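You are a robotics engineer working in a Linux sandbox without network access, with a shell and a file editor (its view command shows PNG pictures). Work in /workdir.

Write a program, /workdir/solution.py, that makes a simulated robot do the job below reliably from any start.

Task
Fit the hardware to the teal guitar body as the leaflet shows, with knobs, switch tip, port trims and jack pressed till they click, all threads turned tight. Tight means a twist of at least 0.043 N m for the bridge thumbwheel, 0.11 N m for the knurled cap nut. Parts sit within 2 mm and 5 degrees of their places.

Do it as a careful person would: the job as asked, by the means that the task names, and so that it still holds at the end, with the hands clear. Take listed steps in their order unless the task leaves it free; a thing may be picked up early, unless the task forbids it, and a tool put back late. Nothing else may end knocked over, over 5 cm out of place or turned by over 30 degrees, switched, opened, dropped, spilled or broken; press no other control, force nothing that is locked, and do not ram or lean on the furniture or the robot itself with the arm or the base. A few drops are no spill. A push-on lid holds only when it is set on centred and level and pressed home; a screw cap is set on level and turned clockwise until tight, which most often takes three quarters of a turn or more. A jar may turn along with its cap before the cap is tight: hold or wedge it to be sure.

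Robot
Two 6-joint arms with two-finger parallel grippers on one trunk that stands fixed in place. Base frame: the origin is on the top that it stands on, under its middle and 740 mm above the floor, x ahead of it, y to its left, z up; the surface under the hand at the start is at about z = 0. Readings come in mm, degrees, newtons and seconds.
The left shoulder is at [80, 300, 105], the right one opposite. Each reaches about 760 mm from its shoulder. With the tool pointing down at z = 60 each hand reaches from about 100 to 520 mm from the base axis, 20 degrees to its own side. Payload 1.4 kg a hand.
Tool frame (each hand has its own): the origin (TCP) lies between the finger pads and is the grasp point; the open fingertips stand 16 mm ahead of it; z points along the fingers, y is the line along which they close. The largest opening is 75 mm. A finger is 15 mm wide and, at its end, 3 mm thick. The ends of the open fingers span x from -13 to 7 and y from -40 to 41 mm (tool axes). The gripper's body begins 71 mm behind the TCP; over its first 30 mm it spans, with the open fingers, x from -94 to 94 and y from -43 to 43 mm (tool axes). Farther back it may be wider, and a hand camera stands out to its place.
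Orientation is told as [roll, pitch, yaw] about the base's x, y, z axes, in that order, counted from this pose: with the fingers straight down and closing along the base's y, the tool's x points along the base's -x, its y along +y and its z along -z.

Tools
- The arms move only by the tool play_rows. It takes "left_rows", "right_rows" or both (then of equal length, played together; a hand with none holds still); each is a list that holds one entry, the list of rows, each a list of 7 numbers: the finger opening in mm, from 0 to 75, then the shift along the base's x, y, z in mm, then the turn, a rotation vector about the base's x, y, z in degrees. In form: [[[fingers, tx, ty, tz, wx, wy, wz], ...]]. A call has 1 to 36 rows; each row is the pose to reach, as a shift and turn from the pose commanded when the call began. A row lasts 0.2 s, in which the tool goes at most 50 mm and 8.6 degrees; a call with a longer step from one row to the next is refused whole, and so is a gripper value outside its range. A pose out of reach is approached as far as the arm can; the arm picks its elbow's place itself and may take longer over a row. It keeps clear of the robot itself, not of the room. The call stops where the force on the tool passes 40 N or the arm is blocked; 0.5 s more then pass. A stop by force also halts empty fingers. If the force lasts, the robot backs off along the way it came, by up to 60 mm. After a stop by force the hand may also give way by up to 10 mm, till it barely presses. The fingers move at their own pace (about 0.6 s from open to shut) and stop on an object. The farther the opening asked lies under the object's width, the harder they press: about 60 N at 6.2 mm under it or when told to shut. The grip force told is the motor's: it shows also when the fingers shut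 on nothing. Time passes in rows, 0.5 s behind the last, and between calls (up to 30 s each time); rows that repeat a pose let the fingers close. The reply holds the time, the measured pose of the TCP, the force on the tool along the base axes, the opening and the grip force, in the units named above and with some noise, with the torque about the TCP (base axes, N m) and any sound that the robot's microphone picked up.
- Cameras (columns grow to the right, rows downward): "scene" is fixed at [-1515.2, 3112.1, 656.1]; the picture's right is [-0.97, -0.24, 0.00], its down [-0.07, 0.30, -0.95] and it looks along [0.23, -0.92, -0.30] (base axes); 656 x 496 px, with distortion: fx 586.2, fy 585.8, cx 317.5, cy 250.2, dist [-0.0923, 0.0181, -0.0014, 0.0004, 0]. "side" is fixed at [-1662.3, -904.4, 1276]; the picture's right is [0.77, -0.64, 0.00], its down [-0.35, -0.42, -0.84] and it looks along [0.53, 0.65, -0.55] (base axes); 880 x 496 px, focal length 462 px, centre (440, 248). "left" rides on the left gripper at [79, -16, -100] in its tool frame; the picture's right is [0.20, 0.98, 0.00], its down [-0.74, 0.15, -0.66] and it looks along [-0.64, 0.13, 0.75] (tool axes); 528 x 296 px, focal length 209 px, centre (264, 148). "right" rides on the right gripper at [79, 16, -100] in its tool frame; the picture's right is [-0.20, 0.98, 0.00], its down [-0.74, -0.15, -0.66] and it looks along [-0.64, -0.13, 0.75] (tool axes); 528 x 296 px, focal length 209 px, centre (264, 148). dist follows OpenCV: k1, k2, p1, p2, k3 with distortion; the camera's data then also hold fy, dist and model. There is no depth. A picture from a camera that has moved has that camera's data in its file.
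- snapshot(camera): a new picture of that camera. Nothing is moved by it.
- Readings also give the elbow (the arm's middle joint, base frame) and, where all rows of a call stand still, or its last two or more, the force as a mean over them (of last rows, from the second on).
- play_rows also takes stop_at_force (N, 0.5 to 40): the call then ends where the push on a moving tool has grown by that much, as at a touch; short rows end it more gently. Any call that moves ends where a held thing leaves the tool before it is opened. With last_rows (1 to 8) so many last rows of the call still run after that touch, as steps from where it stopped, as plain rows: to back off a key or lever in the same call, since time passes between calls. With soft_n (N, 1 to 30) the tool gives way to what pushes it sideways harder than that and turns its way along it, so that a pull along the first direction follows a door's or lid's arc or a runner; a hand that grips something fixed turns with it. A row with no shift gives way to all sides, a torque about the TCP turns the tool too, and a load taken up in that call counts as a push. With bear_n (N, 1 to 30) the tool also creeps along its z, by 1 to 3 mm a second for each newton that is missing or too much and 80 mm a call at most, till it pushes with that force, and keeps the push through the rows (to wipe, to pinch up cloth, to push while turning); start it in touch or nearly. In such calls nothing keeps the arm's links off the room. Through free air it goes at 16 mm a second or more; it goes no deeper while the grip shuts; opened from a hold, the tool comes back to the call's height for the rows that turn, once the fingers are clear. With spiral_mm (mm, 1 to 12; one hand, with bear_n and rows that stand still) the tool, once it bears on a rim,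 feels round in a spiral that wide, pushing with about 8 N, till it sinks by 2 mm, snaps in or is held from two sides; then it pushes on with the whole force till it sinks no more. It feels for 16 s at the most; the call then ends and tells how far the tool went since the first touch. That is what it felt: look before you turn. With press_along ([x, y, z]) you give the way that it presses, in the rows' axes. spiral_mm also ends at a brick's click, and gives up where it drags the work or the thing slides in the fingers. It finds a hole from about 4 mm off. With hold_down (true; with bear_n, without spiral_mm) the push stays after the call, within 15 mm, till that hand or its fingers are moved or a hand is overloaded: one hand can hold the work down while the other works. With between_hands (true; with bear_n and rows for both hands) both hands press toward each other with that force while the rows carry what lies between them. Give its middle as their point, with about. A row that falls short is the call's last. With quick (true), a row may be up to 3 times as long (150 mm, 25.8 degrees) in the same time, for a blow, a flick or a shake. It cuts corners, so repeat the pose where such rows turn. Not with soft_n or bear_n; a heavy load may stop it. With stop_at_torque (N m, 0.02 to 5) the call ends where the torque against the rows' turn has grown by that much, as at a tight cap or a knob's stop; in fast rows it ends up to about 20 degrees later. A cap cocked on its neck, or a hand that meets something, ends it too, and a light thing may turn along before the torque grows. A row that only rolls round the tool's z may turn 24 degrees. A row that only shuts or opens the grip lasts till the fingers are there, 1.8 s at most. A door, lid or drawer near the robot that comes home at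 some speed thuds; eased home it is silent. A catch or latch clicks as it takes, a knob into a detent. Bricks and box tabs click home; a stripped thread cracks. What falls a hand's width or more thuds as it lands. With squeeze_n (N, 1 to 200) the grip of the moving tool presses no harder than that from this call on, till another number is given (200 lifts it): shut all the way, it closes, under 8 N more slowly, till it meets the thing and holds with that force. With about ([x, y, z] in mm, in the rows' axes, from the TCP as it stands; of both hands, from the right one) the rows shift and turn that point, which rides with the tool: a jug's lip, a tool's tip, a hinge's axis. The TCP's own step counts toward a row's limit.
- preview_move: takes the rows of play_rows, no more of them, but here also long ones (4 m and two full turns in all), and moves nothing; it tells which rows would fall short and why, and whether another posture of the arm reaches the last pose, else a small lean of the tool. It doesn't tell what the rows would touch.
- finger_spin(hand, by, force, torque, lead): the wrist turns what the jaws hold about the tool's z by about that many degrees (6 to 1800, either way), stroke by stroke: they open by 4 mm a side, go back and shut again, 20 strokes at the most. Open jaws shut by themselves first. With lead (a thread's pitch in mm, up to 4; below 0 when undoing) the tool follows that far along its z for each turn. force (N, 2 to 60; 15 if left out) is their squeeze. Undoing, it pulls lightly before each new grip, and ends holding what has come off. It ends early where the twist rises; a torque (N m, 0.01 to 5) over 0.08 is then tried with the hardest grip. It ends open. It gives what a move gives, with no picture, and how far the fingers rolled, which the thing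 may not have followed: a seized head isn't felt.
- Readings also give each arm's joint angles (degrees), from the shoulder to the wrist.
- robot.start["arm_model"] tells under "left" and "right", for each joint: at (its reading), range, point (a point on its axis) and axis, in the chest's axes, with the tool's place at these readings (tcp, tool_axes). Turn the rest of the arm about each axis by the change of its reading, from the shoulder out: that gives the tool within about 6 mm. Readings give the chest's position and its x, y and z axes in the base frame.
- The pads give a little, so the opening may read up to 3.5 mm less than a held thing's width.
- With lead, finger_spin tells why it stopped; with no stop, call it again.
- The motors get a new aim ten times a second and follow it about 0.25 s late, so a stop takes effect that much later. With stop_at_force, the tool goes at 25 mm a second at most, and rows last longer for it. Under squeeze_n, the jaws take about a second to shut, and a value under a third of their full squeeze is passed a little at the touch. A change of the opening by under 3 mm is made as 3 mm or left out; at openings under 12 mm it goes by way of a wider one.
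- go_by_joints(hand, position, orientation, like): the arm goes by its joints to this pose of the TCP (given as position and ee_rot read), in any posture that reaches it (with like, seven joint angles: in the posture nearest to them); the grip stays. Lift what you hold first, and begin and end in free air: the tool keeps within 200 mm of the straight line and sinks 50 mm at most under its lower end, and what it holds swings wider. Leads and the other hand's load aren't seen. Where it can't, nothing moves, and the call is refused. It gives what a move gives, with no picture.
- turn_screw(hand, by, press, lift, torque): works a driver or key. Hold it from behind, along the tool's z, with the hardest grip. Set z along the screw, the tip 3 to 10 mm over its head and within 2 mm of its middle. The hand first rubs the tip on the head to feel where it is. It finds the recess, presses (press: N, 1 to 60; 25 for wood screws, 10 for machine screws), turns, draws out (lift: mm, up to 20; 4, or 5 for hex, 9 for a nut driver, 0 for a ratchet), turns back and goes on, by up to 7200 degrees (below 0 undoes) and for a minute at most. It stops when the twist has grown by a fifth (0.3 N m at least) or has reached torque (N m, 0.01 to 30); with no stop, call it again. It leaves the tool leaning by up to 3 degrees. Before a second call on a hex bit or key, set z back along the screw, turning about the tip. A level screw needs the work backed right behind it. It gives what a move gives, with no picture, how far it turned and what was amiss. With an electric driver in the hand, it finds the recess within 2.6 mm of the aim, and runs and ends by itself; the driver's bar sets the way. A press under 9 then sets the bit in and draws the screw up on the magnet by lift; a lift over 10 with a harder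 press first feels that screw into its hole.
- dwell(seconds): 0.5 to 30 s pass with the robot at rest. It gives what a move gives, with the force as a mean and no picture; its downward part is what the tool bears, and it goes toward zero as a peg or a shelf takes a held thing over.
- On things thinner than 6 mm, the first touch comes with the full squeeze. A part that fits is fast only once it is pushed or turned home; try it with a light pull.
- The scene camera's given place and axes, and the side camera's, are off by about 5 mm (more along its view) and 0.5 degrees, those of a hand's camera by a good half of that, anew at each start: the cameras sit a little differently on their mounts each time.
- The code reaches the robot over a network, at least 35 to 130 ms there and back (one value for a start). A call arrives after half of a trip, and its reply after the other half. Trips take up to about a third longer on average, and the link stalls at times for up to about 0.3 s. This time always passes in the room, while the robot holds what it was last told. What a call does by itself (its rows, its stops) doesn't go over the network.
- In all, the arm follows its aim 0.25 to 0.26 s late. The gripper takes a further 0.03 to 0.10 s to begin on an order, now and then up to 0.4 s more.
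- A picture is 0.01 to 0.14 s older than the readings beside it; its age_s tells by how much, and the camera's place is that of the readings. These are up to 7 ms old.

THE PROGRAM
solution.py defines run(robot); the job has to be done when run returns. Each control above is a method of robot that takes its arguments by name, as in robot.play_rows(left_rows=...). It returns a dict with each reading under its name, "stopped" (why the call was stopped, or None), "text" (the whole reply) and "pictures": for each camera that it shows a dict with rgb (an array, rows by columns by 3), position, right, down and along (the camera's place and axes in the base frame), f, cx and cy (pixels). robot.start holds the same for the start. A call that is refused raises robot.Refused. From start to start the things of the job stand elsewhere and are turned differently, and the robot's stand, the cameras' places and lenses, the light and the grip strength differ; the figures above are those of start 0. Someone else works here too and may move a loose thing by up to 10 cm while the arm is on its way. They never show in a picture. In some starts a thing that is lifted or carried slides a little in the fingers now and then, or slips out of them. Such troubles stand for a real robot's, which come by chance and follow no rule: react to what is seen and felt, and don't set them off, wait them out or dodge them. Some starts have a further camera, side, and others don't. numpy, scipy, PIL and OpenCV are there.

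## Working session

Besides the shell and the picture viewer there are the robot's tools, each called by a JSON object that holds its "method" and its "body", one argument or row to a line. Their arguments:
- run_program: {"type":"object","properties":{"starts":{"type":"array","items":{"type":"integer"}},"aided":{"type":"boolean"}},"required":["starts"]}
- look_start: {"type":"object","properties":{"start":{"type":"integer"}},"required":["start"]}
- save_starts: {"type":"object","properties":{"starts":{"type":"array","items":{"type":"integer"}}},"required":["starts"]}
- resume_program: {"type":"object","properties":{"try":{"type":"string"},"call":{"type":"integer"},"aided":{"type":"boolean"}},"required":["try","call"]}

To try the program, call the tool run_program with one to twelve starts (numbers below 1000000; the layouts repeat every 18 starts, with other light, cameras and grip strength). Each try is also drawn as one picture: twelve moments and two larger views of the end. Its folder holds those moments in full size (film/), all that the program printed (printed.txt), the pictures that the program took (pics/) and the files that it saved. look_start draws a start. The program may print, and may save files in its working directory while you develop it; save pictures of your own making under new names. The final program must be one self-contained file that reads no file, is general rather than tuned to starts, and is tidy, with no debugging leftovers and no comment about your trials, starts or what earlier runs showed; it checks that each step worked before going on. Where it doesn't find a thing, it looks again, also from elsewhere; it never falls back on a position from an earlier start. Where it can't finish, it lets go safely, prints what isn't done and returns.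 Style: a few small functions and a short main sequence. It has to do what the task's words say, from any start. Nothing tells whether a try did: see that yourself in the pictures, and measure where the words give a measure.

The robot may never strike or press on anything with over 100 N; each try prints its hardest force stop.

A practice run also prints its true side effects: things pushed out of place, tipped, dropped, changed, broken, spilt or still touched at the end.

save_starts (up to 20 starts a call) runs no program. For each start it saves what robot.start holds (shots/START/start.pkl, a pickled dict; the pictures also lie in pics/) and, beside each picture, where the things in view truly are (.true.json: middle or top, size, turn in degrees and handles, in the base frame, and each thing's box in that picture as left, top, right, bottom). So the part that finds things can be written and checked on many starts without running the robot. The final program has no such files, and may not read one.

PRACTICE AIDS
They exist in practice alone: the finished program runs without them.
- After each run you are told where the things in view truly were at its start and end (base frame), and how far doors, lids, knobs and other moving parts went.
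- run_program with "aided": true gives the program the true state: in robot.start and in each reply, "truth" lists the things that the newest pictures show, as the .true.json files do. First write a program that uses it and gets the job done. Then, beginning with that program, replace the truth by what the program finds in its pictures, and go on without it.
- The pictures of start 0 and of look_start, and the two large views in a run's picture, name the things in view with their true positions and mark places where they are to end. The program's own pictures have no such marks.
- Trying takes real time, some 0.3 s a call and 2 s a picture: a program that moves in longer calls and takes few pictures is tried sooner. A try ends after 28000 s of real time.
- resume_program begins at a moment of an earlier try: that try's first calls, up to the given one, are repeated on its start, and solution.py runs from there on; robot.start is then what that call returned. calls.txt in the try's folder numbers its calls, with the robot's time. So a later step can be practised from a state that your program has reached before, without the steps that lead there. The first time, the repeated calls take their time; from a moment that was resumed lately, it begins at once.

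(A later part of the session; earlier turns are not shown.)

```bash
cd /workdir && cat src/p8b_skills.py
```

```text
# ------------------------------------------------------------------------------------ looking closely

def see_load(arm, view):
    """Learns from a picture how the part sits in the fingers; once that was felt, only a clear slip counts."""
    model, frame = [(arm.load.kind.shape, arm.part)], arm.tool @ flat(z=10)
    firm = (0.01,) * 6 if arm.load.felt else (1.5, 0.4, 0.15, 0.3, 0.3, 0.5)
    match = fit(view, model, frame, firm, (3, 2, 1.5, 1.5))
    note('load', arm.load.felt, match.support, match.count, twist(inv(frame) @ match.move @ frame))  # dev
    slides = 0.3, [flat(z=-drop) for drop in (0, 4)]
    swings = 6, [frame @ pose(turn=(0, angle, 0)) @ inv(frame) for angle in (0, 8, -8)]
    for swing, starts in (slides, swings) if arm.load.kind.radius > 12 else (slides,):
        slip = max((fit(view, model, frame, (3, 0.4, 3, swing / 8, swing, swing / 8), (6, 4, 3, 2, 1.5), start)
                    for start in starts), key=lambda slip: slip.support)
        shown = norm(np.subtract(*[view.project(carry(found.move @ arm.part, arm.load.kind.points)) for found in (slip, match)]))
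        if slip.support > max(1.15 * match.support + 0.04, 0.4) and shown.mean() > 1.2:
            note('SLIP', match.support, slip.support, twist(inv(frame) @ slip.move @ frame))  # dev
            match, arm.load.felt = slip, False
    if match.support > 0.3:
        arm.load.hold = inv(arm.tool) @ match.move @ arm.part


def locate(cell, view, thing):
    """Finds how a mounted part lies in the play of its seat."""
    over = [other for other in cell.scene.group(thing.place) if other.kind is not BODY and other.pose[2, 3] > thing.pose[2, 3] + 1]
    match = fit(view.behind(model_of(over)), model_of([thing]), thing.pose, (0.7, 0.7, 0.01, 0.01, 0.01, 0.7), (3, 2, 1.5, 1.5))
    note('locate', thing.kind.name, match.support, match.count, step_to(thing.pose, match.move @ thing.pose))  # dev
    if match.support > 0.35 and match.count > 40:
        thing.offset = inv(thing.place.pose) @ match.move @ thing.pose


def focus(cell, arm, thing, point):
    """Looks closely at a thing; from then on the arm's poses near a point count from what the picture shows."""
    for again in (False, True):
        view = cell.look(arm)[0] if again else arm.view()
        own = cell.scene.without(view, thing.place)
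        if arm.load:
            see_load(arm, view)
            own = own.behind([(arm.load.kind.shape, arm.part)])
        spread = (1.5, 1.5, 1, 0.2, 0.2, 0.3) if thing.rest is None else (3, 3, 0.4, 0.12, 0.12, 1)
        match = fit(own, model_of(cell.scene.group(thing.place)), flat(*point), spread, (5, 3, 2, 1.5))
        note('focus', match.support, match.count, step_to(flat(*point), match.move @ flat(*point)))  # dev
        if match.support > 0.35:
            arm.correction = inv(match.move) @ arm.correction
            own.camera = view.camera = arm.camera
            dump(cell, arm, view)  # dev
            return own
    raise Trouble(f'the {thing.kind.name} is not where it was')


# ------------------------------------------------------------------------------------ handling

SQUEEZE = 60


def approach(cell, arm, thing, stance, gap):
    """Brings the empty hand to just above a thing; stance is the tool's pose on it, in the thing's frame."""
    def above(height):
        return arm.gauge.frames(arm.above(arm.gauge.joints_for(thing.pose @ stance), height))[-1, 0]

    arm.opening, planned = gap, thing.pose
    top = carry(planned, thing.kind.points)[:, 2].max() + 5 - carry(planned @ stance, finger_points(0))[:, 2].min()
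    cell.travel(arm, arm.gauge.joints_for(above(top + 38))[0])
    _, seen = cell.look(arm)
    if thing.rest and not (thing.place in seen and thing in cell.scene.things):
        cell.scene.remove(cell.scene.group(thing.place))
        raise Trouble(f'the {thing.kind.name} is gone')
    if norm(step_to(planned, thing.pose)[:3]) > 14:
        raise Trouble(f'the {thing.kind.name} was moved')
    if thing.rest and min(arm.clearances(cell.terrain(arm), arm.gauge.joints_for(thing.pose @ stance), gap - 4)[:2]) < -2.5:
        raise Trouble(f'something is in the way of the {thing.kind.name}')
    arm.check(arm.reach(above(top)))
    focus(cell, arm, thing, thing.pose[:3, 3])
    arm.settle(above(top), 1.3)


def grasp(arm, kind, width):
    arm.grip(0, squeeze_n=SQUEEZE)
    note('gripped', arm.gap, width, arm.force)  # dev
    if not width - 4 < arm.gap < width + 1.5:
        raise Trouble(f'the fingers did not close well on the {kind.name}')


def pick(cell, plan):
    arm, thing, stance, load = plan.arm, plan.thing, plan.stance, plan.load
    approach(cell, arm, thing, stance, plan.gap)
    arm.check(arm.reach(thing.pose @ stance, 5))
    arm.settle(thing.pose @ stance, 1, 2)
    note('at grasp', step_to(arm.tool, thing.pose @ stance))  # dev
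    hold = inv(arm.tool) @ thing.pose @ stance @ load.hold
    hold[1, 3] = load.hold[1, 3]
    cell.scene.remove([thing])
    grasp(arm, thing.kind, load.width)
    cell.scene.take(thing)
    arm.load = Load(load.rest, hold, load.width)
    arm.lift(45)


def release(arm):
    load, arm.load = arm.load, None
    arm.grip(opened(load.width, 9), squeeze_n=200)


def put_down(cell, arm, target):
    rest = arm.load.rest
    cell.travel(arm, arm.above(arm.gauge.joints_for(target @ inv(arm.load.hold)), 40))
    see_load(arm, cell.look(arm)[0])
    arm.check(arm.reach(flat(z=4) @ target @ inv(arm.load.hold)))
    arm.rise(arm.push(12) - 1)
    level = arm.part @ inv(rest.pose)
    note('put down', level[:3, 3], tilt_of(level), arm.force)  # dev
    release(arm)
    cell.scene.things += things_at(rest, flat(*level[:2, 3], 0, yaw_of(level)))
    arm.lift(50)


def free_hand(cell, arm):
    """After a mishap: puts aside what the hand still holds, and takes it up and away."""
    if arm.load and arm.gap < arm.load.width - 4:
        arm.load = None
    elif not arm.load and arm.opening == 0 and arm.gap > 3:
        arm.grip(opened(arm.gap, 9), squeeze_n=200)
    for _ in range(3):
        with suppress(Trouble):
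            if arm not in cell.parked and min(arm.clearances(cell.terrain(arm), arm.joints, arm.gap)[:2]) < 25:
                arm.lift(35)
            if arm.load:
                put_down(cell, arm, plan_aside(cell, arm))
            return
    if arm.load:
        release(arm)


def recover(cell, trouble):
    print(f'Mishap: {trouble}.')
    for arm in cell.arms:
        free_hand(cell, arm)


def sweep_out(cell, arm, thing, target):
    """Slides the held ring in beside a thing, sweeps that along with it and puts the ring aside."""
    def tool_at(along, inward):
        return pose(thing.pose[:3, 3] + along * push + inward * run_up) @ offset @ inv(arm.load.hold)

    offset, signs = pose(-thing.pose[:3, 3]) @ target, np.sign(carry(inv(target), thing.pose[:3, 3]))
    push, run_up = SWEEP * signs[0] * target[:3, 0], RUN_UP * signs[1] * target[:3, 1]
    cell.travel(arm, arm.above(arm.gauge.joints_for(tool_at(0, 0)), 30))
    cell.look(arm)
    for height in (10, 0):
        focus(cell, arm, thing, thing.pose[:3, 3])
        arm.check(arm.reach(flat(z=height) @ tool_at(0, 0)))
    note('SWEEP', step_to(tool_at(0, 0), arm.tool), push)  # dev
    cell.scene.remove([thing])
    cell.scene.things += things_at(thing.rest, pose(0.95 * push) @ thing.pose)
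    for along, inward in ((0, 1), (1, 1), (0.93, 0)):
        arm.check(arm.reach(tool_at(along, inward), 6))
    arm.lift(45)
    cell.look(arm)
    put_down(cell, arm, plan_aside(cell, arm))


def gather(cell):
    """Sweeps out the small parts that lie where no hand can go, while there still is a loose ring to do that with."""
    for _ in range(6):
        stranded = [thing for kind in (KNOB, SMALL_TRIM) for thing in cell.scene.loose(kind) if cost_to_take(cell, thing) >= NO_WAY]
        if not stranded:
            return
        try:
            cell.search(RING, cell.body.pose)
            plan = plan_sweep(cell, stranded[0])
            note('PLAN', 'pickup ring', plan.arm.name, plan.cost, plan.direct, 180 - tilt_of(plan.target @ inv(plan.load.hold)), plan.thing.pose[:2, 3], plan.target[:3, 3])  # dev
            pick(cell, plan)
            if plan.direct:
                sweep_out(cell, plan.arm, stranded[0], plan.target)
            else:
                put_down(cell, plan.arm, plan.target)
        except Trouble as trouble:
            recover(cell, trouble)
            cell.look_around(stranded[0].pose, 130)


def inspect(cell, arm, thing):
    """Looks at a mounted part from where the hand is; tells whether it shows, and is down in its seat."""
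    view = focus(cell, arm, cell.body, thing.pose[:3, 3])
    match = fit(view, model_of([thing]), thing.pose, (0.5, 0.5, 4, 4, 4, 0.7), (7, 5, 3, 2, 1.5))
    high = np.max(carry(match.move @ thing.pose, thing.kind.points)[:, 2] - carry(thing.pose, thing.kind.points)[:, 2])
    note('INSPECT', thing.kind.name, match.support, match.count, high, step_to(thing.pose, match.move @ thing.pose))  # dev
    if high < 2.5:
        locate(cell, view, thing)
    return match.support > 0.3 and high < 3.5


def tap(cell, thing, most):
    """Presses on a mounted part with the shut fingers; gives the arm."""
    top = thing.pose @ flat(z=thing.kind.height)
    arm, tool = plan_tap(cell, top)
    stance = inv(thing.pose) @ flat(z=8) @ tool
    note('TAP', thing.kind.name, arm.name, 180 - tilt_of(tool))  # dev
    approach(cell, arm, thing, stance, 0)
    arm.settle(flat(z=3) @ thing.pose @ stance, 0.8, 2)
    arm.rise(arm.push(16) - 1)
    arm.press(top[:3, 3], most)
    arm.lift(30)
    return arm


# ------------------------------------------------------------------------------------ fitting

@dataclass(eq=False)
class Seat:
    """Where a part goes on its host, and by which sort of fitting.

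    In mm above that, it meets the host at entry, is surely in below inside, and is let go at release.
    """
    kind: Kind
    host: 'Seat'
    offset: np.ndarray
    entry: float
    inside: float
    fitting: type
    release: float = 0


class Fitting:
    """The work on a part that only has to rest in its seat; offset is the seat as that part has to be turned."""

    def __init__(self, cell, arm, seat, host, offset):
        self.cell, self.arm, self.seat, self.host, self.offset = cell, arm, seat, host, offset
        self.rim, self.lag, self.tries, self.thing = seat.entry, 0, iter(range(18)), None
        self.clicks = cell.clicks

    @property
    def goal(self):
        return self.host.pose @ self.offset

    @property
    def height(self):
        return self.arm.part[2, 3] - self.goal[2, 3]

    @property
    def to_go(self):
        """The height of the part above its seat, counted from where the rim was felt."""
        return self.height - self.rim + self.seat.entry

    @property
    def clicked(self):
        return self.cell.clicks > self.clicks

    def tool_at(self, shift):
        return pose(shift) @ self.goal @ inv(self.arm.load.hold)

    def focus(self):
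        view = focus(self.cell, self.arm, self.host, self.goal[:3, 3])
        if self.host.kind is not BODY:
            locate(self.cell, view, self.host)

    def arrive(self):
        arm = self.arm
        self.cell.travel(arm, arm.above(arm.gauge.joints_for(self.tool_at((0, 0, self.seat.entry))), 30))
        self.cell.look(arm)
        self.focus()

    def lower(self, aside, start, floor):
        """Lines the part up at a height, by pictures, and lowers it lightly till it is held up."""
        for _ in range(2):
            self.arm.settle(self.tool_at((*aside, start)), 0.6, 2)
            self.focus()
            miss = step_to(self.arm.tool, self.tool_at((*aside, start)))
            note('line', miss)  # dev
            if norm(miss * (1, 1, 0.2, 0.5, 0.5, 0.7)) < 0.45:
                break
        else:
            self.arm.settle(self.tool_at((*aside, start)), 0.45, 1)
        self.lag = self.arm.push(self.height - floor)
        self.focus()

    def ease(self, height):
        """Takes the command back to this height above where the part is."""
        self.arm.rise(self.lag + height)
        self.lag = max(-height, 0)

    def feel_rim(self):
        """Rests the part beside its seat: the rim's height shows how far from the camera the part is."""
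        arm, kind = self.arm, self.seat.kind
        across = (arm.tool[:2, 1] if kind.turns == ROUND else self.goal[:2, 0])
        self.lower(across / norm(across) * min(4.3, 0.62 * kind.points[:, 0].max()), self.seat.entry + 6, self.seat.entry - 6)
        error, ray = self.height - self.seat.entry, arm.part[:3, 3] - arm.camera[:3, 3]
        ray /= norm(ray)
        note('PROBE', kind.name, error, ray, step_to(self.goal, arm.part), arm.force)  # dev
        if abs(error) < 5:
            arm.load.hold = inv(arm.tool) @ pose(-error * ray * ray[2] / (ray[2] ** 2 + 0.035)) @ arm.part
            self.rim = self.height
        arm.load.felt = True
        self.ease(self.seat.entry + 3 - self.height)

    def wiggle(self, size):
        """Rocks a part that hangs halfway in, under a light push, so that it slides off what holds it up."""
        self.ease(-1.8)
        before, phase = self.height, np.linspace(0, 2 * np.pi, 31)[1:]
        sway = size * np.c_[np.sin(5 * phase), np.sin(2 * phase), np.zeros(30)] @ self.goal[:3, :3].T
        self.arm.check(self.arm.play(np.c_[sway, np.zeros((30, 2)), 0.3 * size * np.sin(3 * phase)]))
        self.lag = self.arm.push(self.height - self.seat.release + 3, self.lag + self.height - before)
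        self.focus()
        note('WIGGLE', size, before, self.height, step_to(self.goal, self.arm.part))  # dev

    def next_aim(self, misses):
        """Where the seat most likely is after the aims and tool poses that missed it, less how the hand strays."""
        spots = raised_to(grid(*[np.linspace(-3, 3, 25)] * 2), 0)
        chances, stray = (1 + norm(spots / (0.6, 0.9, 1)) ** 2) ** -2.5, np.zeros(2)
        spots = carry(flat(yaw=yaw_of(self.arm.camera)), spots)[:, :2]
        for aim, tool in misses:
            landed = step_to(self.goal, self.goal @ tool @ self.arm.load.hold)[:2]
            chances *= 1 - 0.8 * np.exp(-(norm(spots - landed) / 0.7) ** 2)
            stray += (landed - aim).clip(-2, 2) / (len(misses) + 1)
        return spots[cv2.GaussianBlur(chances.reshape(25, 25), (0, 0), 1.6).argmax()] - stray

    def insert(self):
        """Feels the part into its seat: where it is held up, it is lifted and tried a little beside."""
        arm, seat, misses = self.arm, self.seat, []
        for count in self.tries:
            if count:
                self.ease(self.rim + 3 - self.height)
            if count % 6 == 0 or not arm.load.felt:
                misses *= arm.load.felt
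                self.feel_rim()
            aim = self.next_aim(misses)
            self.lower(aim, self.rim + 3, seat.release - 3)
            misses.append((aim, inv(self.goal) @ arm.tool))
            note('TRY', seat.kind.name, count, aim, step_to(self.goal, arm.part), self.rim, arm.force)  # dev
            for size in (3, 5):
                if seat.inside <= self.to_go < seat.entry - 3 and not self.clicked:
                    self.wiggle(size)
            if self.to_go < seat.inside or self.clicked:
                return
        raise Trouble(f'the {seat.kind.name} did not go in')

    def set_in(self):
        self.insert()
        self.ease(-1)

    def let_go(self):
        """Leaves the part in its seat, as a thing on the body."""
        kind, level = self.seat.kind, BODY_TOP - self.goal[2, 3]
        self.thing = Thing(kind, self.host.place, inv(self.host.place.pose) @ self.goal, None,
                           sunk(kind.shape, level) if level > 0 else kind.shape)
        release(self.arm)
        self.cell.scene.things.append(self.thing)
        self.cell.fitted[self.seat] = self.thing
        self.arm.lift(32)

    def secure(self):
        """Makes sure of the part once it is let go; tells whether that is confirmed."""
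        if inspect(self.cell, self.arm, self.thing):
            return True
        self.cell.look_at(self.arm, near(self.thing.pose, 50))
        if not inspect(self.cell, self.arm, self.thing):
            self.arm = tap(self.cell, self.thing, 10)
        return inspect(self.cell, self.arm, self.thing)


class PushFit(Fitting):
    """A part that clicks home: it is pressed in the grip where the fingers have room for that, else with their tips."""

    def set_in(self):
        super().set_in()
        while not (self.seat.release or self.clicked):
            self.arm.press(self.arm.part[:3, 3], 22)
            self.lag = 0
            self.focus()
            note('PRESSED', self.to_go, self.clicked)  # dev
            if self.clicked or self.to_go < 3.5:
                break
            super().set_in()

    def secure(self):
        for most in (27, 32):
            inspect(self.cell, self.arm, self.thing)
            if self.clicked:
                return True
            self.arm = tap(self.cell, self.thing, most)
        return inspect(self.cell, self.arm, self.thing) or self.clicked


class Thread(Fitting):
    """A nut: so many turns take it down its thread of 1 mm pitch, and it is ended with this twist."""
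    NUTS = {NUT: (6.2, 0.155), WHEEL: (3, 0.1)}
    turned = 0

    def set_in(self):
        """Sets the nut on and gives it a first turn, as far as the arm has room."""
        self.insert()
        self.ease(-2)
        arm, axis = self.arm, flat(*self.goal[:3, 3])
        tools = np.array([axis @ flat(yaw=-angle) @ inv(axis) @ arm.tool for angle in range(0, 121, STRIDE)])
        joints = arm.gauge.joints_for(inv(arm.correction) @ tools)
        fingers, palm, _ = arm.clearances(self.cell.terrain(arm), joints, arm.load.width + 9, loaded=False)
        count = np.argmin(np.r_[(arm.gauge.room(joints) > 4) & (fingers > -1.5) & (palm > 5), False])
        if count > 2:
            arm.check(arm.pass_through(tools[1:count]))
            self.turned = (count - 1) * STRIDE / 360

    def secure(self):
        """Turns the nut down, stroke by stroke, till it resists twice in a row."""
        cell, thing, (turns, torque) = self.cell, self.thing, self.NUTS[self.seat.kind]
        arm, tools = plan_stroke(cell, thing)
        note('RANGE', arm.name, self.turned * 360, len(tools) * STRIDE, 180 - tilt_of(tools[0]))  # dev
        tools, width, reached, tight = inv(thing.pose) @ tools, thing.kind.grips[0].width, 0, 0
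        approach(cell, arm, thing, flat(z=turns) @ tools[0], opened(width, 9))
        for _ in range(int(2 * turns * 360 / STRIDE / len(tools)) + 4):
            stroke = flat(z=max(turns - self.turned, 0)) @ thing.pose @ tools
            if reached > 1:
                arm.check(arm.pass_through(flat(z=3) @ stroke[reached - 1::-1]))
            arm.settle(stroke[0], 0.9, 3)
            grasp(arm, thing.kind, width)
            free = arm.moment[2]
            stopped = arm.pass_through(stroke[1:], stop_at_torque=torque)['stopped']
            reached = np.argmin(norm(twist(inv(stroke) @ arm.tool)))
            self.turned += reached * STRIDE / 360
            tight = (tight + 1) * (self.turned > 0.7 * turns and bool(stopped or arm.moment[2] - free > torque))
            note('STROKE', self.turned * 360, free, arm.moment[2], arm.gap, arm.force, stopped, tight)  # dev
            arm.grip(opened(width, 9))
            if tight == 2:
                break
        arm.lift(32)
        inspect(cell, arm, thing)
        return tight == 2


def fetch(cell, seat, host, lost):
    """Plans the next move of a part for a seat; where none is known, it is sought, first where it was lost."""
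    for _ in range(2):
        cell.search(seat.kind, lost)
        goals, loose = turned(flat(z=seat.release) @ host.pose @ seat.offset, seat.kind.turns), cell.scene.loose(seat.kind)
        plan = min((plan_move(cell, [thing for thing in loose if thing.rest is rest], goals, seat.entry - seat.release + 16)
                    for rest in dict.fromkeys(thing.rest for thing in loose)), key=lambda plan: plan.cost)
        note('PLAN', seat.kind.name, plan.arm.name, plan.cost, plan.direct, 180 - tilt_of(plan.thing.pose @ plan.stance), 180 - tilt_of(plan.target @ inv(plan.load.hold)), plan.thing.pose[:2, 3], plan.gap)  # dev
        if plan.cost < NO_WAY:
            return plan
        cell.look_around(plan.thing.pose, 130)
    raise Trouble(f'the {seat.kind.name} is out of reach')


def bring(cell, seat):
    """Brings a part to its seat, trying again after a mishap; gives the fitting."""
    host, lost = cell.fitted.get(seat.host, cell.body), cell.body.pose
    for _ in range(12):
        plan = fetch(cell, seat, host, lost)
        fitting = seat.fitting(cell, plan.arm, seat, host, flat(z=-seat.release) @ inv(host.pose) @ plan.target)
        try:
            pick(cell, plan)
            if plan.direct:
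                fitting.arrive()
                fitting.set_in()
                fitting.let_go()
            else:
                put_down(cell, plan.arm, plan.target)
        except Trouble as trouble:
            lost = plan.arm.tool
            recover(cell, trouble)
        if seat in cell.fitted:
            return fitting
    raise Trouble(f'the {seat.kind.name} could not be fitted')


def fit_part(cell, seat):
    """Fits a part; tells whether it is confirmed to be fast."""
    fitting = bring(cell, seat)
    for _ in range(3):
        try:
            return fitting.secure()
        except Trouble as trouble:
            recover(cell, trouble)
    return False
```

```bash
cd /workdir && ls; ls dev; cat dev/slips.py; cat dev/wrap.py; cat dev/x1.py; cat dev/x3.py; cat dev/env.py
```

```text
build.py
dev
pics
runs
shots
solution.py
src
src_v2
src_v3
src_v4
src_v5
src_v6
start0
tmp
ba0.py
ba1.py
ba2.py
ba3.py
bias.py
crops.py
dry.py
e1.py
e2.py
e3.py
e4.py
e5.py
ed.py
env.py
ev.py
he.py
kin0.py
lab.py
layouts.py
lg.py
mc.py
p1_geo.py
p2_vision.py
p3_shapes.py
p4_gauge.py
plan18.py
pv.py
rp.py
rw.py
sfit.py
shapefit.py
slips.py
st.py
t1.py
t10.py
t11.py
t12.py
t13.py
t14.py
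t15.py
t16.py
t17.py
t18.py
t19.py
t2.py
t20.py
t21.py
t22.py
t23.py
t24.py
t25.py
t26.py
t27.py
t28.py
t29.py
t3.py
t30.py
t31.py
t32.py
t33.py
t34.py
t35.py
t36.py
t37.py
t38.py
t39.py
t4.py
t40.py
t41.py
t42.py
t43.py
t44.py
t45.py
t46.py
t5.py
t50.py
t51.py
t52.py
t53.py
t54.py
t55.py
t56.py
t57.py
t58.py
t59.py
t6.py
t60.py
t61.py
t62.py
t63.py
t64.py
t65.py
t66.py
t7.py
t8.py
t9.py
t_ba.py
t_ba2.py
t_body.py
t_cal.py
t_cal2.py
t_fing.py
t_fing2.py
t_fingers.py
t_parts0.py
t_parts1.py
t_parts2.py
t_parts3.py
t_parts4.py
t_parts5.py
tm.py
tr.py
util.py
v.py
wh.py
wrap.py
x1.py
x2.py
x3.py
x4.py
x5.py
z.py
import sys; sys.path.insert(0,'/workdir/dev')
from env import *
for dd in sorted(d for p in sys.argv[1:] for d in glob.glob(f'/workdir/runs/{p}_*')):
    if 'left the tool' not in open(dd+'/log.txt').read(): continue
    R=Run(os.path.basename(dd))
    for i,(n,k,r) in enumerate(R.log):
        if 'left the tool' in str(r.get('stopped')):
            h='left' if 'left_rows' in k else 'right'
            g=max(j for j in range(i) if R.log[j][1].get('squeeze_n')==60)
            name=[l for l in open(dd+'/log.txt') if ' PLAN ' in l and int(l.split()[0])<=i+R.base][-1].split(' PLAN ')[1].split(' left')[0].split(' right')[0]
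            p=np.array(r[h+'_position']); print(dd[-11:],i+R.base,name,r['stopped'][:18],'calls after grasp',i-g,'time %.1f'%(r['time']-R.log[g][2]['time']),'grasp at',np.round(R.log[g][2][h+'_position']),'tool',p.round(),'gap',r[h+'_finger_gap'],r.get('heard'))
            out=[]
            for j in range(i,min(i+25,len(R.log))):
                ts=[t for t in R.log[j][2].get('truth') or [] if SHORT.get(t['name'])==name and 'centre' in t and norm(np.subtract(t['centre'][:2],p[:2]))<200]
                for t in ts:
                    if (t['centre'],t['tilt']) not in out: out.append((t['centre'],t['tilt']))
            print('     ',out[:3])


# ======== development wrapper
import pickle as _pk, time as _time, os as _os, traceback as _tb, zlib as _zl
_LOG, _TXT, _DUMPS, _T0 = [], [], [], _time.time()
_STATE = dict(base=0, resume=RESUME_FILE)


def _fmt(v):
    if isinstance(v, np.ndarray): return '[' + ' '.join(_fmt(x) for x in v) + ']'
    if isinstance(v, (float, np.floating)): return '%.2f' % v if abs(v) < 10 else '%.1f' % v
    if isinstance(v, (tuple, list)): return '(' + ' '.join(_fmt(x) for x in v) + ')'
    return str(v)


def note(*a):
    _TXT.append('%d %s' % (_STATE['base'] + len(_LOG) - 1, ' '.join(map(_fmt, a))))


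def dump(cell, arm, view, **more):
    things = [(t.kind.name, t.pose, t.rest is not None, None if t.shape is None else min(p.points[:, 2].min() for p in t.shape)) for t in cell.scene.things]
    _DUMPS.append(dict(call=_STATE['base'] + len(_LOG) - 1, arm=arm.name, camera=view.camera, tool=arm.tool, gap=arm.gap, things=things, joints=arm.joints,
                       load=arm.load and (arm.load.kind.name, arm.load.hold), **more))


class _Pick(_pk.Pickler):
    def persistent_id(self, o):
        if isinstance(o, _Robot) or o is _STATE.get('robot'): return ('robot',)
        if isinstance(o, Kind): return ('kind', o.name)
        if isinstance(o, Seat): return ('seat', SEATS.index(o))
        if isinstance(o, Rest): return ('rest', RESTS.index(o))
        if isinstance(o, type) and o.__name__ in _OWN: return ('class', o.__name__)
        if isinstance(o, dict) and o is _STATE.get('outlooks'): return ('outlooks',)


class _Unpick(_pk.Unpickler):
    def persistent_load(self, p):
        if p[0] == 'robot': return _STATE['robot']
        if p[0] == 'kind': return next(k for k in globals().values() if isinstance(k, Kind) and k.name == p[1])
        if p[0] == 'seat': return SEATS[p[1]]
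        if p[0] == 'rest': return RESTS[p[1]]
        if p[0] == 'class': return globals()[p[1]]


_OWN = [k for k, v in list(globals().items()) if isinstance(v, type) and v.__module__ == Trouble.__module__]


def checkpoint(cell, name=''):
    n = _STATE['base'] + len(_LOG) - 1
    _STATE['outlooks'] = cell.outlooks
    note('CHECKPOINT', name, 'real %.0f' % (_time.time() - _T0), 'cpu %.0f' % _time.process_time())
    with open('ck%04d.pkl' % n, 'wb') as f: _Pick(f).dump(cell)


def restore(path, robot):
    _STATE['robot'] = robot
    import io
    cell = _Unpick(io.BytesIO(path) if isinstance(path, bytes) else open(path, 'rb')).load()
    if robot is not None:
        robot.start = dict(robot.start, pictures={n: dict(rgb=np.zeros((296, 528, 3), np.uint8), f=209, cx=264, cy=148) for n in SHOULDERS})
        cell.outlooks = {a: outlooks(a) for a in cell.arms}
    return cell


class _Robot:
    def __init__(self, robot):
        self._robot, self.start, self.Refused = robot, robot.start, robot.Refused
        self._keep('start', {}, robot.start)

    def _keep(self, name, k, r):
        r = dict(r); r['pictures'] = {c: {a: b for a, b in p.items() if a != 'rgb'} for c, p in r.get('pictures', {}).items()}
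        _LOG.append((name, k, r))
        extra = [l for l in r.get('text', '').split('\n') if name != 'start' and name != 'snapshot' and not l.startswith(('time', 'left_', 'right_', 'chest', 'head pan')) and 'joints allow' not in l]
        if extra: note('TEXT', name, ' | '.join(extra)[:400])

    def __getattr__(self, name):
        def call(**k):
            r = getattr(self._robot, name)(**k)
            self._keep(name, k, r)
            return r
        return call


_run = run


def run(robot):
    import builtins
    def _print(*a):
        note('PRINT', *a); builtins.print(*a)
    globals()['print'] = _print
    try:
        robot = _STATE['robot'] = _Robot(robot)
        if _STATE['resume']:
            _STATE['base'] = RESUME_CALL
            resumed(restore(_STATE['resume'], robot))
        else:
            (globals().get('trial') or _run)(robot)
    except BaseException:
        builtins.print(_tb.format_exc()[-700:]); note(_tb.format_exc())
    finally:
        note('END real %.0f cpu %.0f' % (_time.time() - _T0, _time.process_time()))
        _pk.dump((_STATE['base'], _LOG, _DUMPS), open('log.pkl', 'wb'))
        open('log.txt', 'w').write('\n'.join(_TXT) + '\n')
def trial(robot):
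    cell = Cell(robot)
    cell.survey()
    checkpoint(cell, 'survey')
    resumed(cell)


def resumed(cell):
    if not cell.fitted: gather(cell)
    for k, seat in enumerate(SEATS):
        if seat in cell.fitted or seat.host and seat.host not in cell.fitted: continue
        try:
            if not fit_part(cell, seat): print('unconfirmed', seat.kind.name)
        except Trouble as t:
            print('FAILED', t)
            for arm in cell.arms:
                if arm.load:
                    arm.lift(40); cell.park(arm); release(arm)
        checkpoint(cell, seat.kind.name)
    arm = cell.arms[0]
    for _ in range(2): cell.look_at(arm, near(cell.body.pose, 130))
    for arm in cell.arms: cell.park(arm)
def resumed(cell):
    def at(x, y, z=3, yaw=25): return flat(x, y, z, yaw) @ flat(y=-51)
    def truth(tag):
        arm.view()
        note('T', tag, carry(arm.part, [(0, 51, 0), (0, -51, 0)]), arm.force, [(t['name'][-9:], t['centre'], t.get('yaw'), t.get('tilt')) for t in _LOG[-1][2].get('truth', []) if 'tail' in t['name'] or 'knob' in t['name'] and t['centre'][0] < 200])
    for _ in range(3):
        plan = plan_move(cell, cell.scene.loose(TAILPIECE), turned(at(78, 192), 2), 25, any_grip=True)
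        note('PLAN', plan.arm.name, plan.cost, plan.direct, 180 - tilt_of(plan.target @ inv(plan.load.hold)))
        pick(cell, plan)
        if plan.direct: break
        put_down(cell, plan.arm, plan.target)
    arm, flip = plan.arm, inv(at(78, 192)) @ plan.target
    def tool(*a, **k): return at(*a, **k) @ flip @ inv(arm.load.hold)
    cell.travel(arm, arm.above(arm.gauge.joints_for(tool(100, 150)), 35))
    cell.look(arm)
    arm.reach(tool(100, 150)); arm.settle(tool(100, 150), 1, 3)
    checkpoint(cell, 'low')
    for s in np.linspace(0, 1, 8):
        r = arm.reach(tool(100 - 22 * s, 150 + 42 * s), 5)
        truth(s)
        if r['stopped']: break
"""offline environment: execs the sources with the dev wrapper"""
import sys,glob,pickle,os,time
sys.path.insert(0,'/workdir/dev')
for _f in sorted(glob.glob('/workdir/src/p*.py')): exec(compile(open(_f).read(),_f,'exec'))
RESUME_FILE,RESUME_CALL=None,0
exec(compile(open('/workdir/dev/wrap.py').read(),'/workdir/dev/wrap.py','exec'))
from util import mont
import builtins
np.set_printoptions(precision=2,suppress=True,linewidth=220)
KINDS={k.name:k for k in list(globals().values()) if isinstance(k,Kind)}
TXT=_TXT
def rundir(run): return sorted(glob.glob(f'/workdir/runs/{run}*' if '_' not in run else f'/workdir/runs/{run}'))[0]
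class Run:
    def __init__(s,run):
        s.dir=rundir(run); s.base,s.log,s.dumps=pickle.load(open(s.dir+'/log.pkl','rb'))
    def reply(s,call): return s.log[call-s.base][2]
    def picture(s,call,cam=None):
        r=s.reply(call); cam=cam or list(r['pictures'])[0]; p=dict(r['pictures'][cam])
        if not hasattr(s,'files'):
            fs=sorted(glob.glob(f'{s.dir}/pics/*_left.png')+glob.glob(f'{s.dir}/pics/*_right.png'),key=lambda f:int(os.path.basename(f).split('_')[0]))
            s.files=dict(zip([i+s.base for i,l in enumerate(s.log) if l[0]=='snapshot'][::-1],fs[::-1]))
        f=[s.files.get(call,f'{s.dir}/pics/000_{cam}.png')]
        p['rgb']=np.ascontiguousarray(cv2.imread(f[0])[:,:,::-1]); return p
    def dump(s,call): return [d for d in s.dumps if d['call']==call][-1]
    def view(s,d):
        v=View(s.picture(d['call']),d['camera']).behind([(hand_shape(d['gap']),d['tool'])],2); v.balance(np.array([4.75,0,0])); return v
    def model(s,d):
        m=[(KINDS[n].shape if lv is None else sunk(KINDS[n].shape,lv),T) for n,T,_,lv in sorted(d['things'],key=lambda t:t[0]=='guitar body' or -t[1][2,3]-KINDS[t[0]].height)]
        return ([(KINDS[d['load'][0]].shape,d['tool']@d['load'][1])] if d['load'] else [])+m
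    def cell(s,call=None):
        f=sorted(glob.glob(s.dir+'/ck*.pkl'))[-1] if call is None else f'{s.dir}/ck{call:04d}.pkl'
        return restore(f,None)
class Fake:
    """ideal kinematic robot; pictures from a given run's start"""
    class Refused(Exception): pass
    def __init__(s,start): s.start=start; s.r=dict(start)
    def play_rows(s,**k):
        for h in SHOULDERS:
            if h+'_rows' in k:
                T0=read_pose(s.r,h); last=T0; assert len(k[h+'_rows'][0])<=36
                for row in k[h+'_rows'][0]:
                    T=stepped(T0,np.array(row[1:])); d=step_to(last,T); last=T
                    assert norm(d[:3])<50 and norm(d[3:])<8.6,d
                s.r=dict(s.r); s.r[h+'_position']=T[:3,3]; s.r[h+'_ee_rot']=Rotation.from_matrix((T@inv(DOWN))[:3,:3]).as_euler('xyz',degrees=True); s.r[h+'_finger_gap']=row[0]
        s.r['stopped']=None; return s.r
    def snapshot(s,camera): return s.start
class Replay:
    class Refused(Exception): pass
    def __init__(s,R,at=None):
        s.R=R; s.i=R.base if at is None else at
        s.start=dict(R.reply(s.i)); s.start['pictures']={c:R.picture(s.i,c) for c in s.start['pictures'] if c in SHOULDERS}
        _STATE['base']=s.i; _LOG[:]=[None]
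    def __getattr__(s,name):
        def call(**k):
            s.i+=1; _LOG.append(None)
            if s.i-s.R.base>=len(s.R.log): raise EOFError
            n,kk,r=s.R.log[s.i-s.R.base]; assert n==name,(s.i,n,name)
            r=dict(r); r['pictures']={c:s.R.picture(s.i,c) for c in r['pictures']}; return r
        return call
def overlay(view,model,centre=None,half=40,size=300,scale=1,gamma=1):
    im=(255*(np.clip(view.rgb,0,255)/255)**gamma).astype(np.uint8)
    if centre is None: x0,y0,x1,y1=0,0,im.shape[1],im.shape[0]
    else:
        c=view.project(np.array(centre,float)); hp=max(int(half*view.f/max(view.depth(centre),30)),6); scale=size/(2*hp)
        x0,y0=int(c[0])-hp,int(c[1])-hp;x1,y1=x0+2*hp,y0+2*hp
    M=np.array([[scale,0,-(x0-0.5)*scale-0.5],[0,scale,-(y0-0.5)*scale-0.5]])
    out=cv2.warpAffine(im,M,(int(round((x1-x0)*scale)),int(round((y1-y0)*scale))),flags=cv2.INTER_CUBIC)
    if model:
        P,px,N,t=view.edges(model,spacing=max(5/scale,0.8))
        for (u,v),tt in zip(px,t): cv2.circle(out,(int((u-x0)*scale*8-4),int((v-y0)*scale*8-4)),5,[(255,0,255),(255,0,0),(0,255,0),(0,128,255),(255,255,0),(0,255,255)][tt],-1,cv2.LINE_AA,3)
    return out
SHORT={'open black pickup':'black pickup','covered silver pickup':'silver pickup','pickup ring':'pickup ring','gold bridge':'bridge','silver tailpiece':'tailpiece','control panel':'control panel','black knob':'knob','bridge thumbwheel':'thumbwheel','knurled cap nut':'cap nut','amber switch tip':'switch tip','jack socket':'jack','large port trim':'large port trim','small port trim':'small port trim','teal guitar body':'guitar body','peg board':'peg board'}
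def truth_of(R,upto=10**9):
    out=[]
    for i,(n,k,r) in enumerate(R.log[:upto]):
        for t in r.get('truth') or []:
            if t['name'] in SHORT and 'centre' in t and not any(u['k']==SHORT[t['name']] and norm(np.subtract(u['centre'],t['centre']))<6 for u in out): out.append(dict(t,k=SHORT[t['name']]))
    return out
def reprocess(R,upto=10**9,each=None):
    rp=Replay(R); cell=Cell(rp); TXT.clear()
    for i,(n,k,r) in enumerate(R.log[:upto]):
        if n=='play_rows':
            for a in cell.arms:
                if a.name+'_rows' in k:
                    T0=a.reading
                    for row in k[a.name+'_rows'][0][:-2]: a.went_by(solve_joints(inv(a.gauge.shoulder)@stepped(T0,np.array(row[1:]))))
                    a.take(r)
        if n=='snapshot':
            a=[a for a in cell.arms if a.name==k['camera']][0]; rp.i=i-1; _LOG[:]=[None]*i
            v,seen=cell.look(a)
            if each: each(i,cell,a,v)
    return cell
def compare(cell,truth):
    P=[];Q=[];out=[]
    def mid(t): return carry(t.pose,(8,-10.5,0) if t.kind is BODY else (0,0,t.kind.height/2))[:2]
    for t in cell.scene.things:
        c=[u for u in truth if u['k']==t.kind.name and norm(mid(t)-u['centre'][:2])<45]
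        if c: u=min(c,key=lambda u:norm(mid(t)-u['centre'][:2])); P.append(mid(t));Q.append(u['centre'][:2]);out.append(u)
        else: print('   FALSE',t.kind.name,mid(t))
    print('   missing',[(u['k'],u['centre'][:2]) for u in truth if not any(u is o for o in out)])
    P,Q=np.array(P),np.array(Q); A=cv2.estimateAffinePartial2D(P,Q,method=cv2.LMEDS)[0]; s=np.hypot(A[0,0],A[0,1]); e=norm(P@A[:,:2].T+A[:,2]-Q)
    print('   found',len(P),'of',len(truth),'shift',(Q-P).mean(0),'scale %.4f yaw %.2f'%(s,np.degrees(np.arctan2(A[1,0],A[0,0]))),'err med %.1f max %.1f'%(np.median(e),e.max()),out[e.argmax()]['k'])
__all__=[k for k in globals() if not k.startswith("__")]
def replay_from(run,ck,hook=None):
    """restores a checkpoint and replays the logged replies through resumed()-like code"""
    R=Run(run); rp=Replay(R,ck); cell=restore(f'{R.dir}/ck{ck:04d}.pkl',rp); _STATE['base']=ck; _LOG[:]=[None]
    return R,rp,cell
__all__=[k for k in globals() if not k.startswith("__")]
```

```bash
cd /workdir && ls runs | awk -F_ '{print $1}' | uniq -c | tr '\n' ' '; python3 dev/slips.py 016 017 018 019 020 021 022 023 024 025 026 2>&1 | cut -c1-230
```

```text
      1 002       1 003       1 004       3 005       2 006       2 007       1 008       3 009       3 010       1 011       1 012       3 013       1 014       4 015      12 016       6 017      12 018       2 019      12 020       1 021       3 022       1 023       1 024       1 025      12 026 016_start13 1401 large port trim stopped in row 5 ( calls after grasp 1 time 1.5 grasp at [172.  -2.  27.] tool [173.  -2.  71.] gap 0.0 None
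      [([170.0, -8.0, 8.0], 0)]
016_start17 300 tailpiece stopped in row 5 ( calls after grasp 1 time 1.8 grasp at [586. 570.  22.] tool [586. 569.  69.] gap 0.0 None
      [([591.0, 567.0, 6.0], 0), ([592.0, 567.0, 6.0], 0), ([591.0, 567.0, 51.0], 0)]
/016_start2 1183 jack stopped in row 16  calls after grasp 2 time 5.5 grasp at [ 251. -413.   21.] tool [ 247. -226.   64.] gap 0.0 None
      [([254.0, -227.0, 16.0], 146), ([234.0, -241.0, 10.0], 80), ([234.0, -242.0, 10.0], 80)]
/016_start5 1194 jack stopped in row 5 ( calls after grasp 1 time 1.5 grasp at [175.  43.  30.] tool [175.  46.  74.] gap 0.0 None
      [([192.0, 43.0, 10.0], 84), ([192.0, 45.0, 10.0], 80), ([192.0, 46.0, 52.0], 80)]
018_start18 263 tailpiece stopped in row 5 ( calls after grasp 1 time 1.8 grasp at [408. 134.  19.] tool [409. 133.  63.] gap 0.0 None
      [([408.0, 128.0, 6.0], 0), ([409.0, 128.0, 6.0], 0), ([407.0, 128.0, 48.0], 0)]
018_start28 135 silver pickup stopped in row 5 ( calls after grasp 2 time 3.6 grasp at [ 320. -541.   32.] tool [ 338. -495.  111.] gap 0.0 None
      [([308.0, -521.0, 12.0], 0), ([306.0, -521.0, 54.0], 0), ([336.0, -428.0, 120.0], 10)]
018_start28 231 pickup ring stopped in row 5 ( calls after grasp 4 time 7.1 grasp at [ 578. -587.   12.] tool [ 193. -513.   17.] gap 0.0 None
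      [([197.0, -545.0, 4.0], 0), ([198.0, -544.0, 4.0], 0), ([199.0, -545.0, 49.0], 0)]
018_start28 1116 jack stopped in row 8 ( calls after grasp 2 time 3.6 grasp at [ 266. -644.   24.] tool [ 379. -526.  131.] gap 0.0 thud
      [([377.0, -559.0, 14.0], 110), ([368.0, -566.0, 10.0], 80), ([368.0, -566.0, 10.0], 81)]
018_start31 300 tailpiece stopped in row 4 ( calls after grasp 1 time 1.3 grasp at [353. 223.  20.] tool [352. 223.  62.] gap 0.0 None
      [([353.0, 230.0, 6.0], 0), ([353.0, 229.0, 6.0], 0), ([353.0, 230.0, 48.0], 1)]
018_start31 310 tailpiece stopped in row 1 ( calls after grasp 2 time 2.7 grasp at [354. 223.  19.] tool [355. 222.  64.] gap 0.0 None
      [([365.0, 236.0, 6.0], 180), ([366.0, 236.0, 6.0], 180), ([365.0, 237.0, 50.0], 180)]
018_start31 1203 jack stopped in row 5 ( calls after grasp 1 time 1.6 grasp at [ 369. -547.   21.] tool [ 368. -548.   65.] gap 0.0 None
      [([310.0, -568.0, 12.0], 99), ([296.0, -565.0, 10.0], 80), ([296.0, -565.0, 10.0], 81)]
Traceback (most recent call last):
  File "/workdir/dev/slips.py", line 4, in <module>
    if 'left the tool' not in open(dd+'/log.txt').read(): continue
                              ~~~~^^^^^^^^^^^^^^^
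FileNotFoundError: [Errno 2] No such file or directory: '/workdir/runs/021_start0/log.txt'
```

```bash
cd /workdir; cat dev/t64.py; cat dev/t52.py; cat dev/lg.py
```

```text
import sys; sys.path.insert(0,'/workdir/dev')
from env import *
R=Run(sys.argv[1])
for c in range(int(sys.argv[2]),int(sys.argv[3])+1):
    n,k,r=R.log[c-R.base]
    if n=='play_rows':
        h='left' if 'left_rows' in k else 'right'; rows=np.array(k[h+'_rows'][0])
        print(c,h,len(rows),rows[0].round(1),rows[-1].round(1),'->',r[h+'_position'],r[h+'_ee_rot'],r[h+'_joint angles'],r[h+'_ft_force'],r['stopped'],r['time'])
    else: print(c,n,[(t['name'],t['centre']) for t in r.get('truth') or [] if any(w in t['name'] for w in sys.argv[4:])])
import sys; sys.path.insert(0,'/workdir/dev')
from env import *
R=Run(sys.argv[1]); ims=[]
for c in map(int,sys.argv[2].split(',')):
    d=R.dump(c); v=R.view(d); ims.append(overlay(v,R.model(d),scale=1.5))
    print(c,[(t['name'],t['centre'],t.get('yaw'),t.get('tilt')) for t in R.reply(c).get('truth',[]) if len(sys.argv)>3 and sys.argv[3] in t['name']])
ims+=[ims[0]*0]*(len(ims)%2)
cv2.imwrite('/workdir/tmp/v.png',np.vstack([np.hstack(ims[k:k+2]) for k in range(0,len(ims),2)])[:,:,::-1])
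import sys,glob,re
d=sorted(glob.glob(f'/workdir/runs/{sys.argv[1]}'))[0]; a=int(sys.argv[2]) if len(sys.argv)>2 else -1; b=int(sys.argv[3]) if len(sys.argv)>3 else 10**9
skip=sys.argv[4].split(',') if len(sys.argv)>4 else ['cand','sight','fingers','look','unmatched']
for l in open(d+'/log.txt'):
    l=re.sub(r'(\| )?head pan, tilt: \[.*?\]( \|)?|; the commanded pose.*','',l); w=l.split()
    if w[1:]==['TEXT','play_rows']: continue
    if w and w[0].isdigit():
        if not a<=int(w[0])<=b or (len(w)>1 and w[1] in skip): continue
    print(l.rstrip()[:260])
```

```bash
cd /workdir && python3 dev/slips.py 020 026 2>&1 | cut -c1-230; python3 dev/lg.py 026_start63 290 330 | tail -40
```

```text
026_start56 135 silver pickup stopped in row 5 ( calls after grasp 1 time 1.9 grasp at [ 502. -268.   31.] tool [ 501. -267.   73.] gap 0.0 None
      [([503.0, -267.0, 12.0], 0), ([503.0, -267.0, 55.0], 0)]
026_start56 1450 small port trim stopped in row 7 ( calls after grasp 2 time 4.1 grasp at [314. 409.  27.] tool [428. 301.  98.] gap 0.0 None
      [([370.0, 366.0, 8.0], 0)]
026_start57 1445 jack stopped in row 13  calls after grasp 237 time 247.6 grasp at [ 240. -640.   21.] tool [ 194. -115.   66.] gap 0.0 None
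      [([356.0, -60.0, 10.0], 80), ([356.0, -61.0, 10.0], 81), ([358.0, -60.0, 54.0], 81)]
026_start57 1462 jack stopped in row 12  calls after grasp 3 time 8.7 grasp at [364. -66.  23.] tool [187.  77.  64.] gap 0.0 None
      [([190.0, 103.0, 10.0], 80), ([189.0, 103.0, 10.0], 80), ([189.0, 102.0, 54.0], 80)]
026_start59 109 black pickup stopped in row 4 ( calls after grasp 5 time 8.5 grasp at [210.  -9.  35.] tool [354. 206.  75.] gap 0.0 None
      [([352.0, 212.0, 40.0], 0)]
026_start59 1154 control panel stopped in row 5 ( calls after grasp 1 time 1.8 grasp at [405. 466.  40.] tool [405. 466.  83.] gap 0.0 None
      [([406.0, 459.0, 18.0], 0)]
026_start62 1177 jack stopped in row 23  calls after grasp 2 time 6.8 grasp at [ 556. -667.   19.] tool [ 237. -608.   64.] gap 0.0 None
      [([248.0, -593.0, 10.0], 83), ([247.0, -594.0, 10.0], 80), ([247.0, -594.0, 53.0], 80)]
026_start63 306 tailpiece stopped in row 9 ( calls after grasp 2 time 4.0 grasp at [320. 525.  21.] tool [372. 314. 122.] gap 0.0 None
      [([378.0, 297.0, 6.0], 0)]
026_start64 209 pickup ring stopped in row 17  calls after grasp 2 time 5.8 grasp at [ 569. -630.    8.] tool [ 162. -486.   56.] gap 0.0 None
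      [([228.0, -517.0, 4.0], 0), ([228.0, -518.0, 48.0], 0)]
026_start65 816 control panel stopped in row 6 ( calls after grasp 2 time 4.0 grasp at [376. 162.  39.] tool [404.  64. 118.] gap 0.0 None
      [([388.0, 134.0, 18.0], 0), ([388.0, 134.0, 18.0], 1), ([380.0, 133.0, 18.0], 0)]
026_start65 829 control panel stopped in row 4 ( calls after grasp 1 time 1.3 grasp at [390. 127.  40.] tool [391. 126.  85.] gap 0.0 None
      [([380.0, 133.0, 18.0], 0), ([380.0, 134.0, 18.0], 0), ([383.0, 135.0, 57.0], 4)]
293 focus 0.72 1182 [0.20 0.20 1.05 0.05 -0.23 -0.05]
293 INSPECT pickup ring 0.68 372 0.31 [-1.19 -0.13 -1.70 -0.45 2.32 -0.24]
293 locate pickup ring 0.68 379 [-0.97 0.03 -0.00 -0.00 0.00 -0.06]
293 CHECKPOINT pickup ring real 562 cpu 42
293 PLAN tailpiece left 0.27 True 0.00 0.00 [321.6 518.1] 31
299 focus 0.84 219 [-0.00 -0.17 0.24 0.01 -0.00 -0.13]
303 at grasp [0.12 -0.96 0.20 -0.04 -0.06 0.23]
304 gripped 17.0 18 [-1.30 -0.50 -0.10]
306 TEXT play_rows stopped in row 9 (left hand): the held thing left the tool
306 PRINT Mishap: the left arm was stopped: stopped in row 9 (left hand): the held thing left the tool
308 new tailpiece [375.0 294.2] 77.8 0.61
308 PLAN tailpiece left 1000000.2 True 0.00 0.00 [374.6 294.4] 31
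316 PLAN tailpiece left 1000000.1 True 0.00 0.00 [374.7 294.1] 31
322 PRINT FAILED the tailpiece is out of reach
322 CHECKPOINT tailpiece real 630 cpu 55
322 PLAN cap nut right 60.2 False 0.00 0.00 [251.2 -337.9] 29
327 focus 0.69 743 [0.37 0.06 -0.15 0.03 0.07 0.19]
328 at grasp [-0.69 0.11 0.65 -0.02 -0.15 0.05]
329 gripped 14.7 16 [-1.90 0.80 0.60]
```

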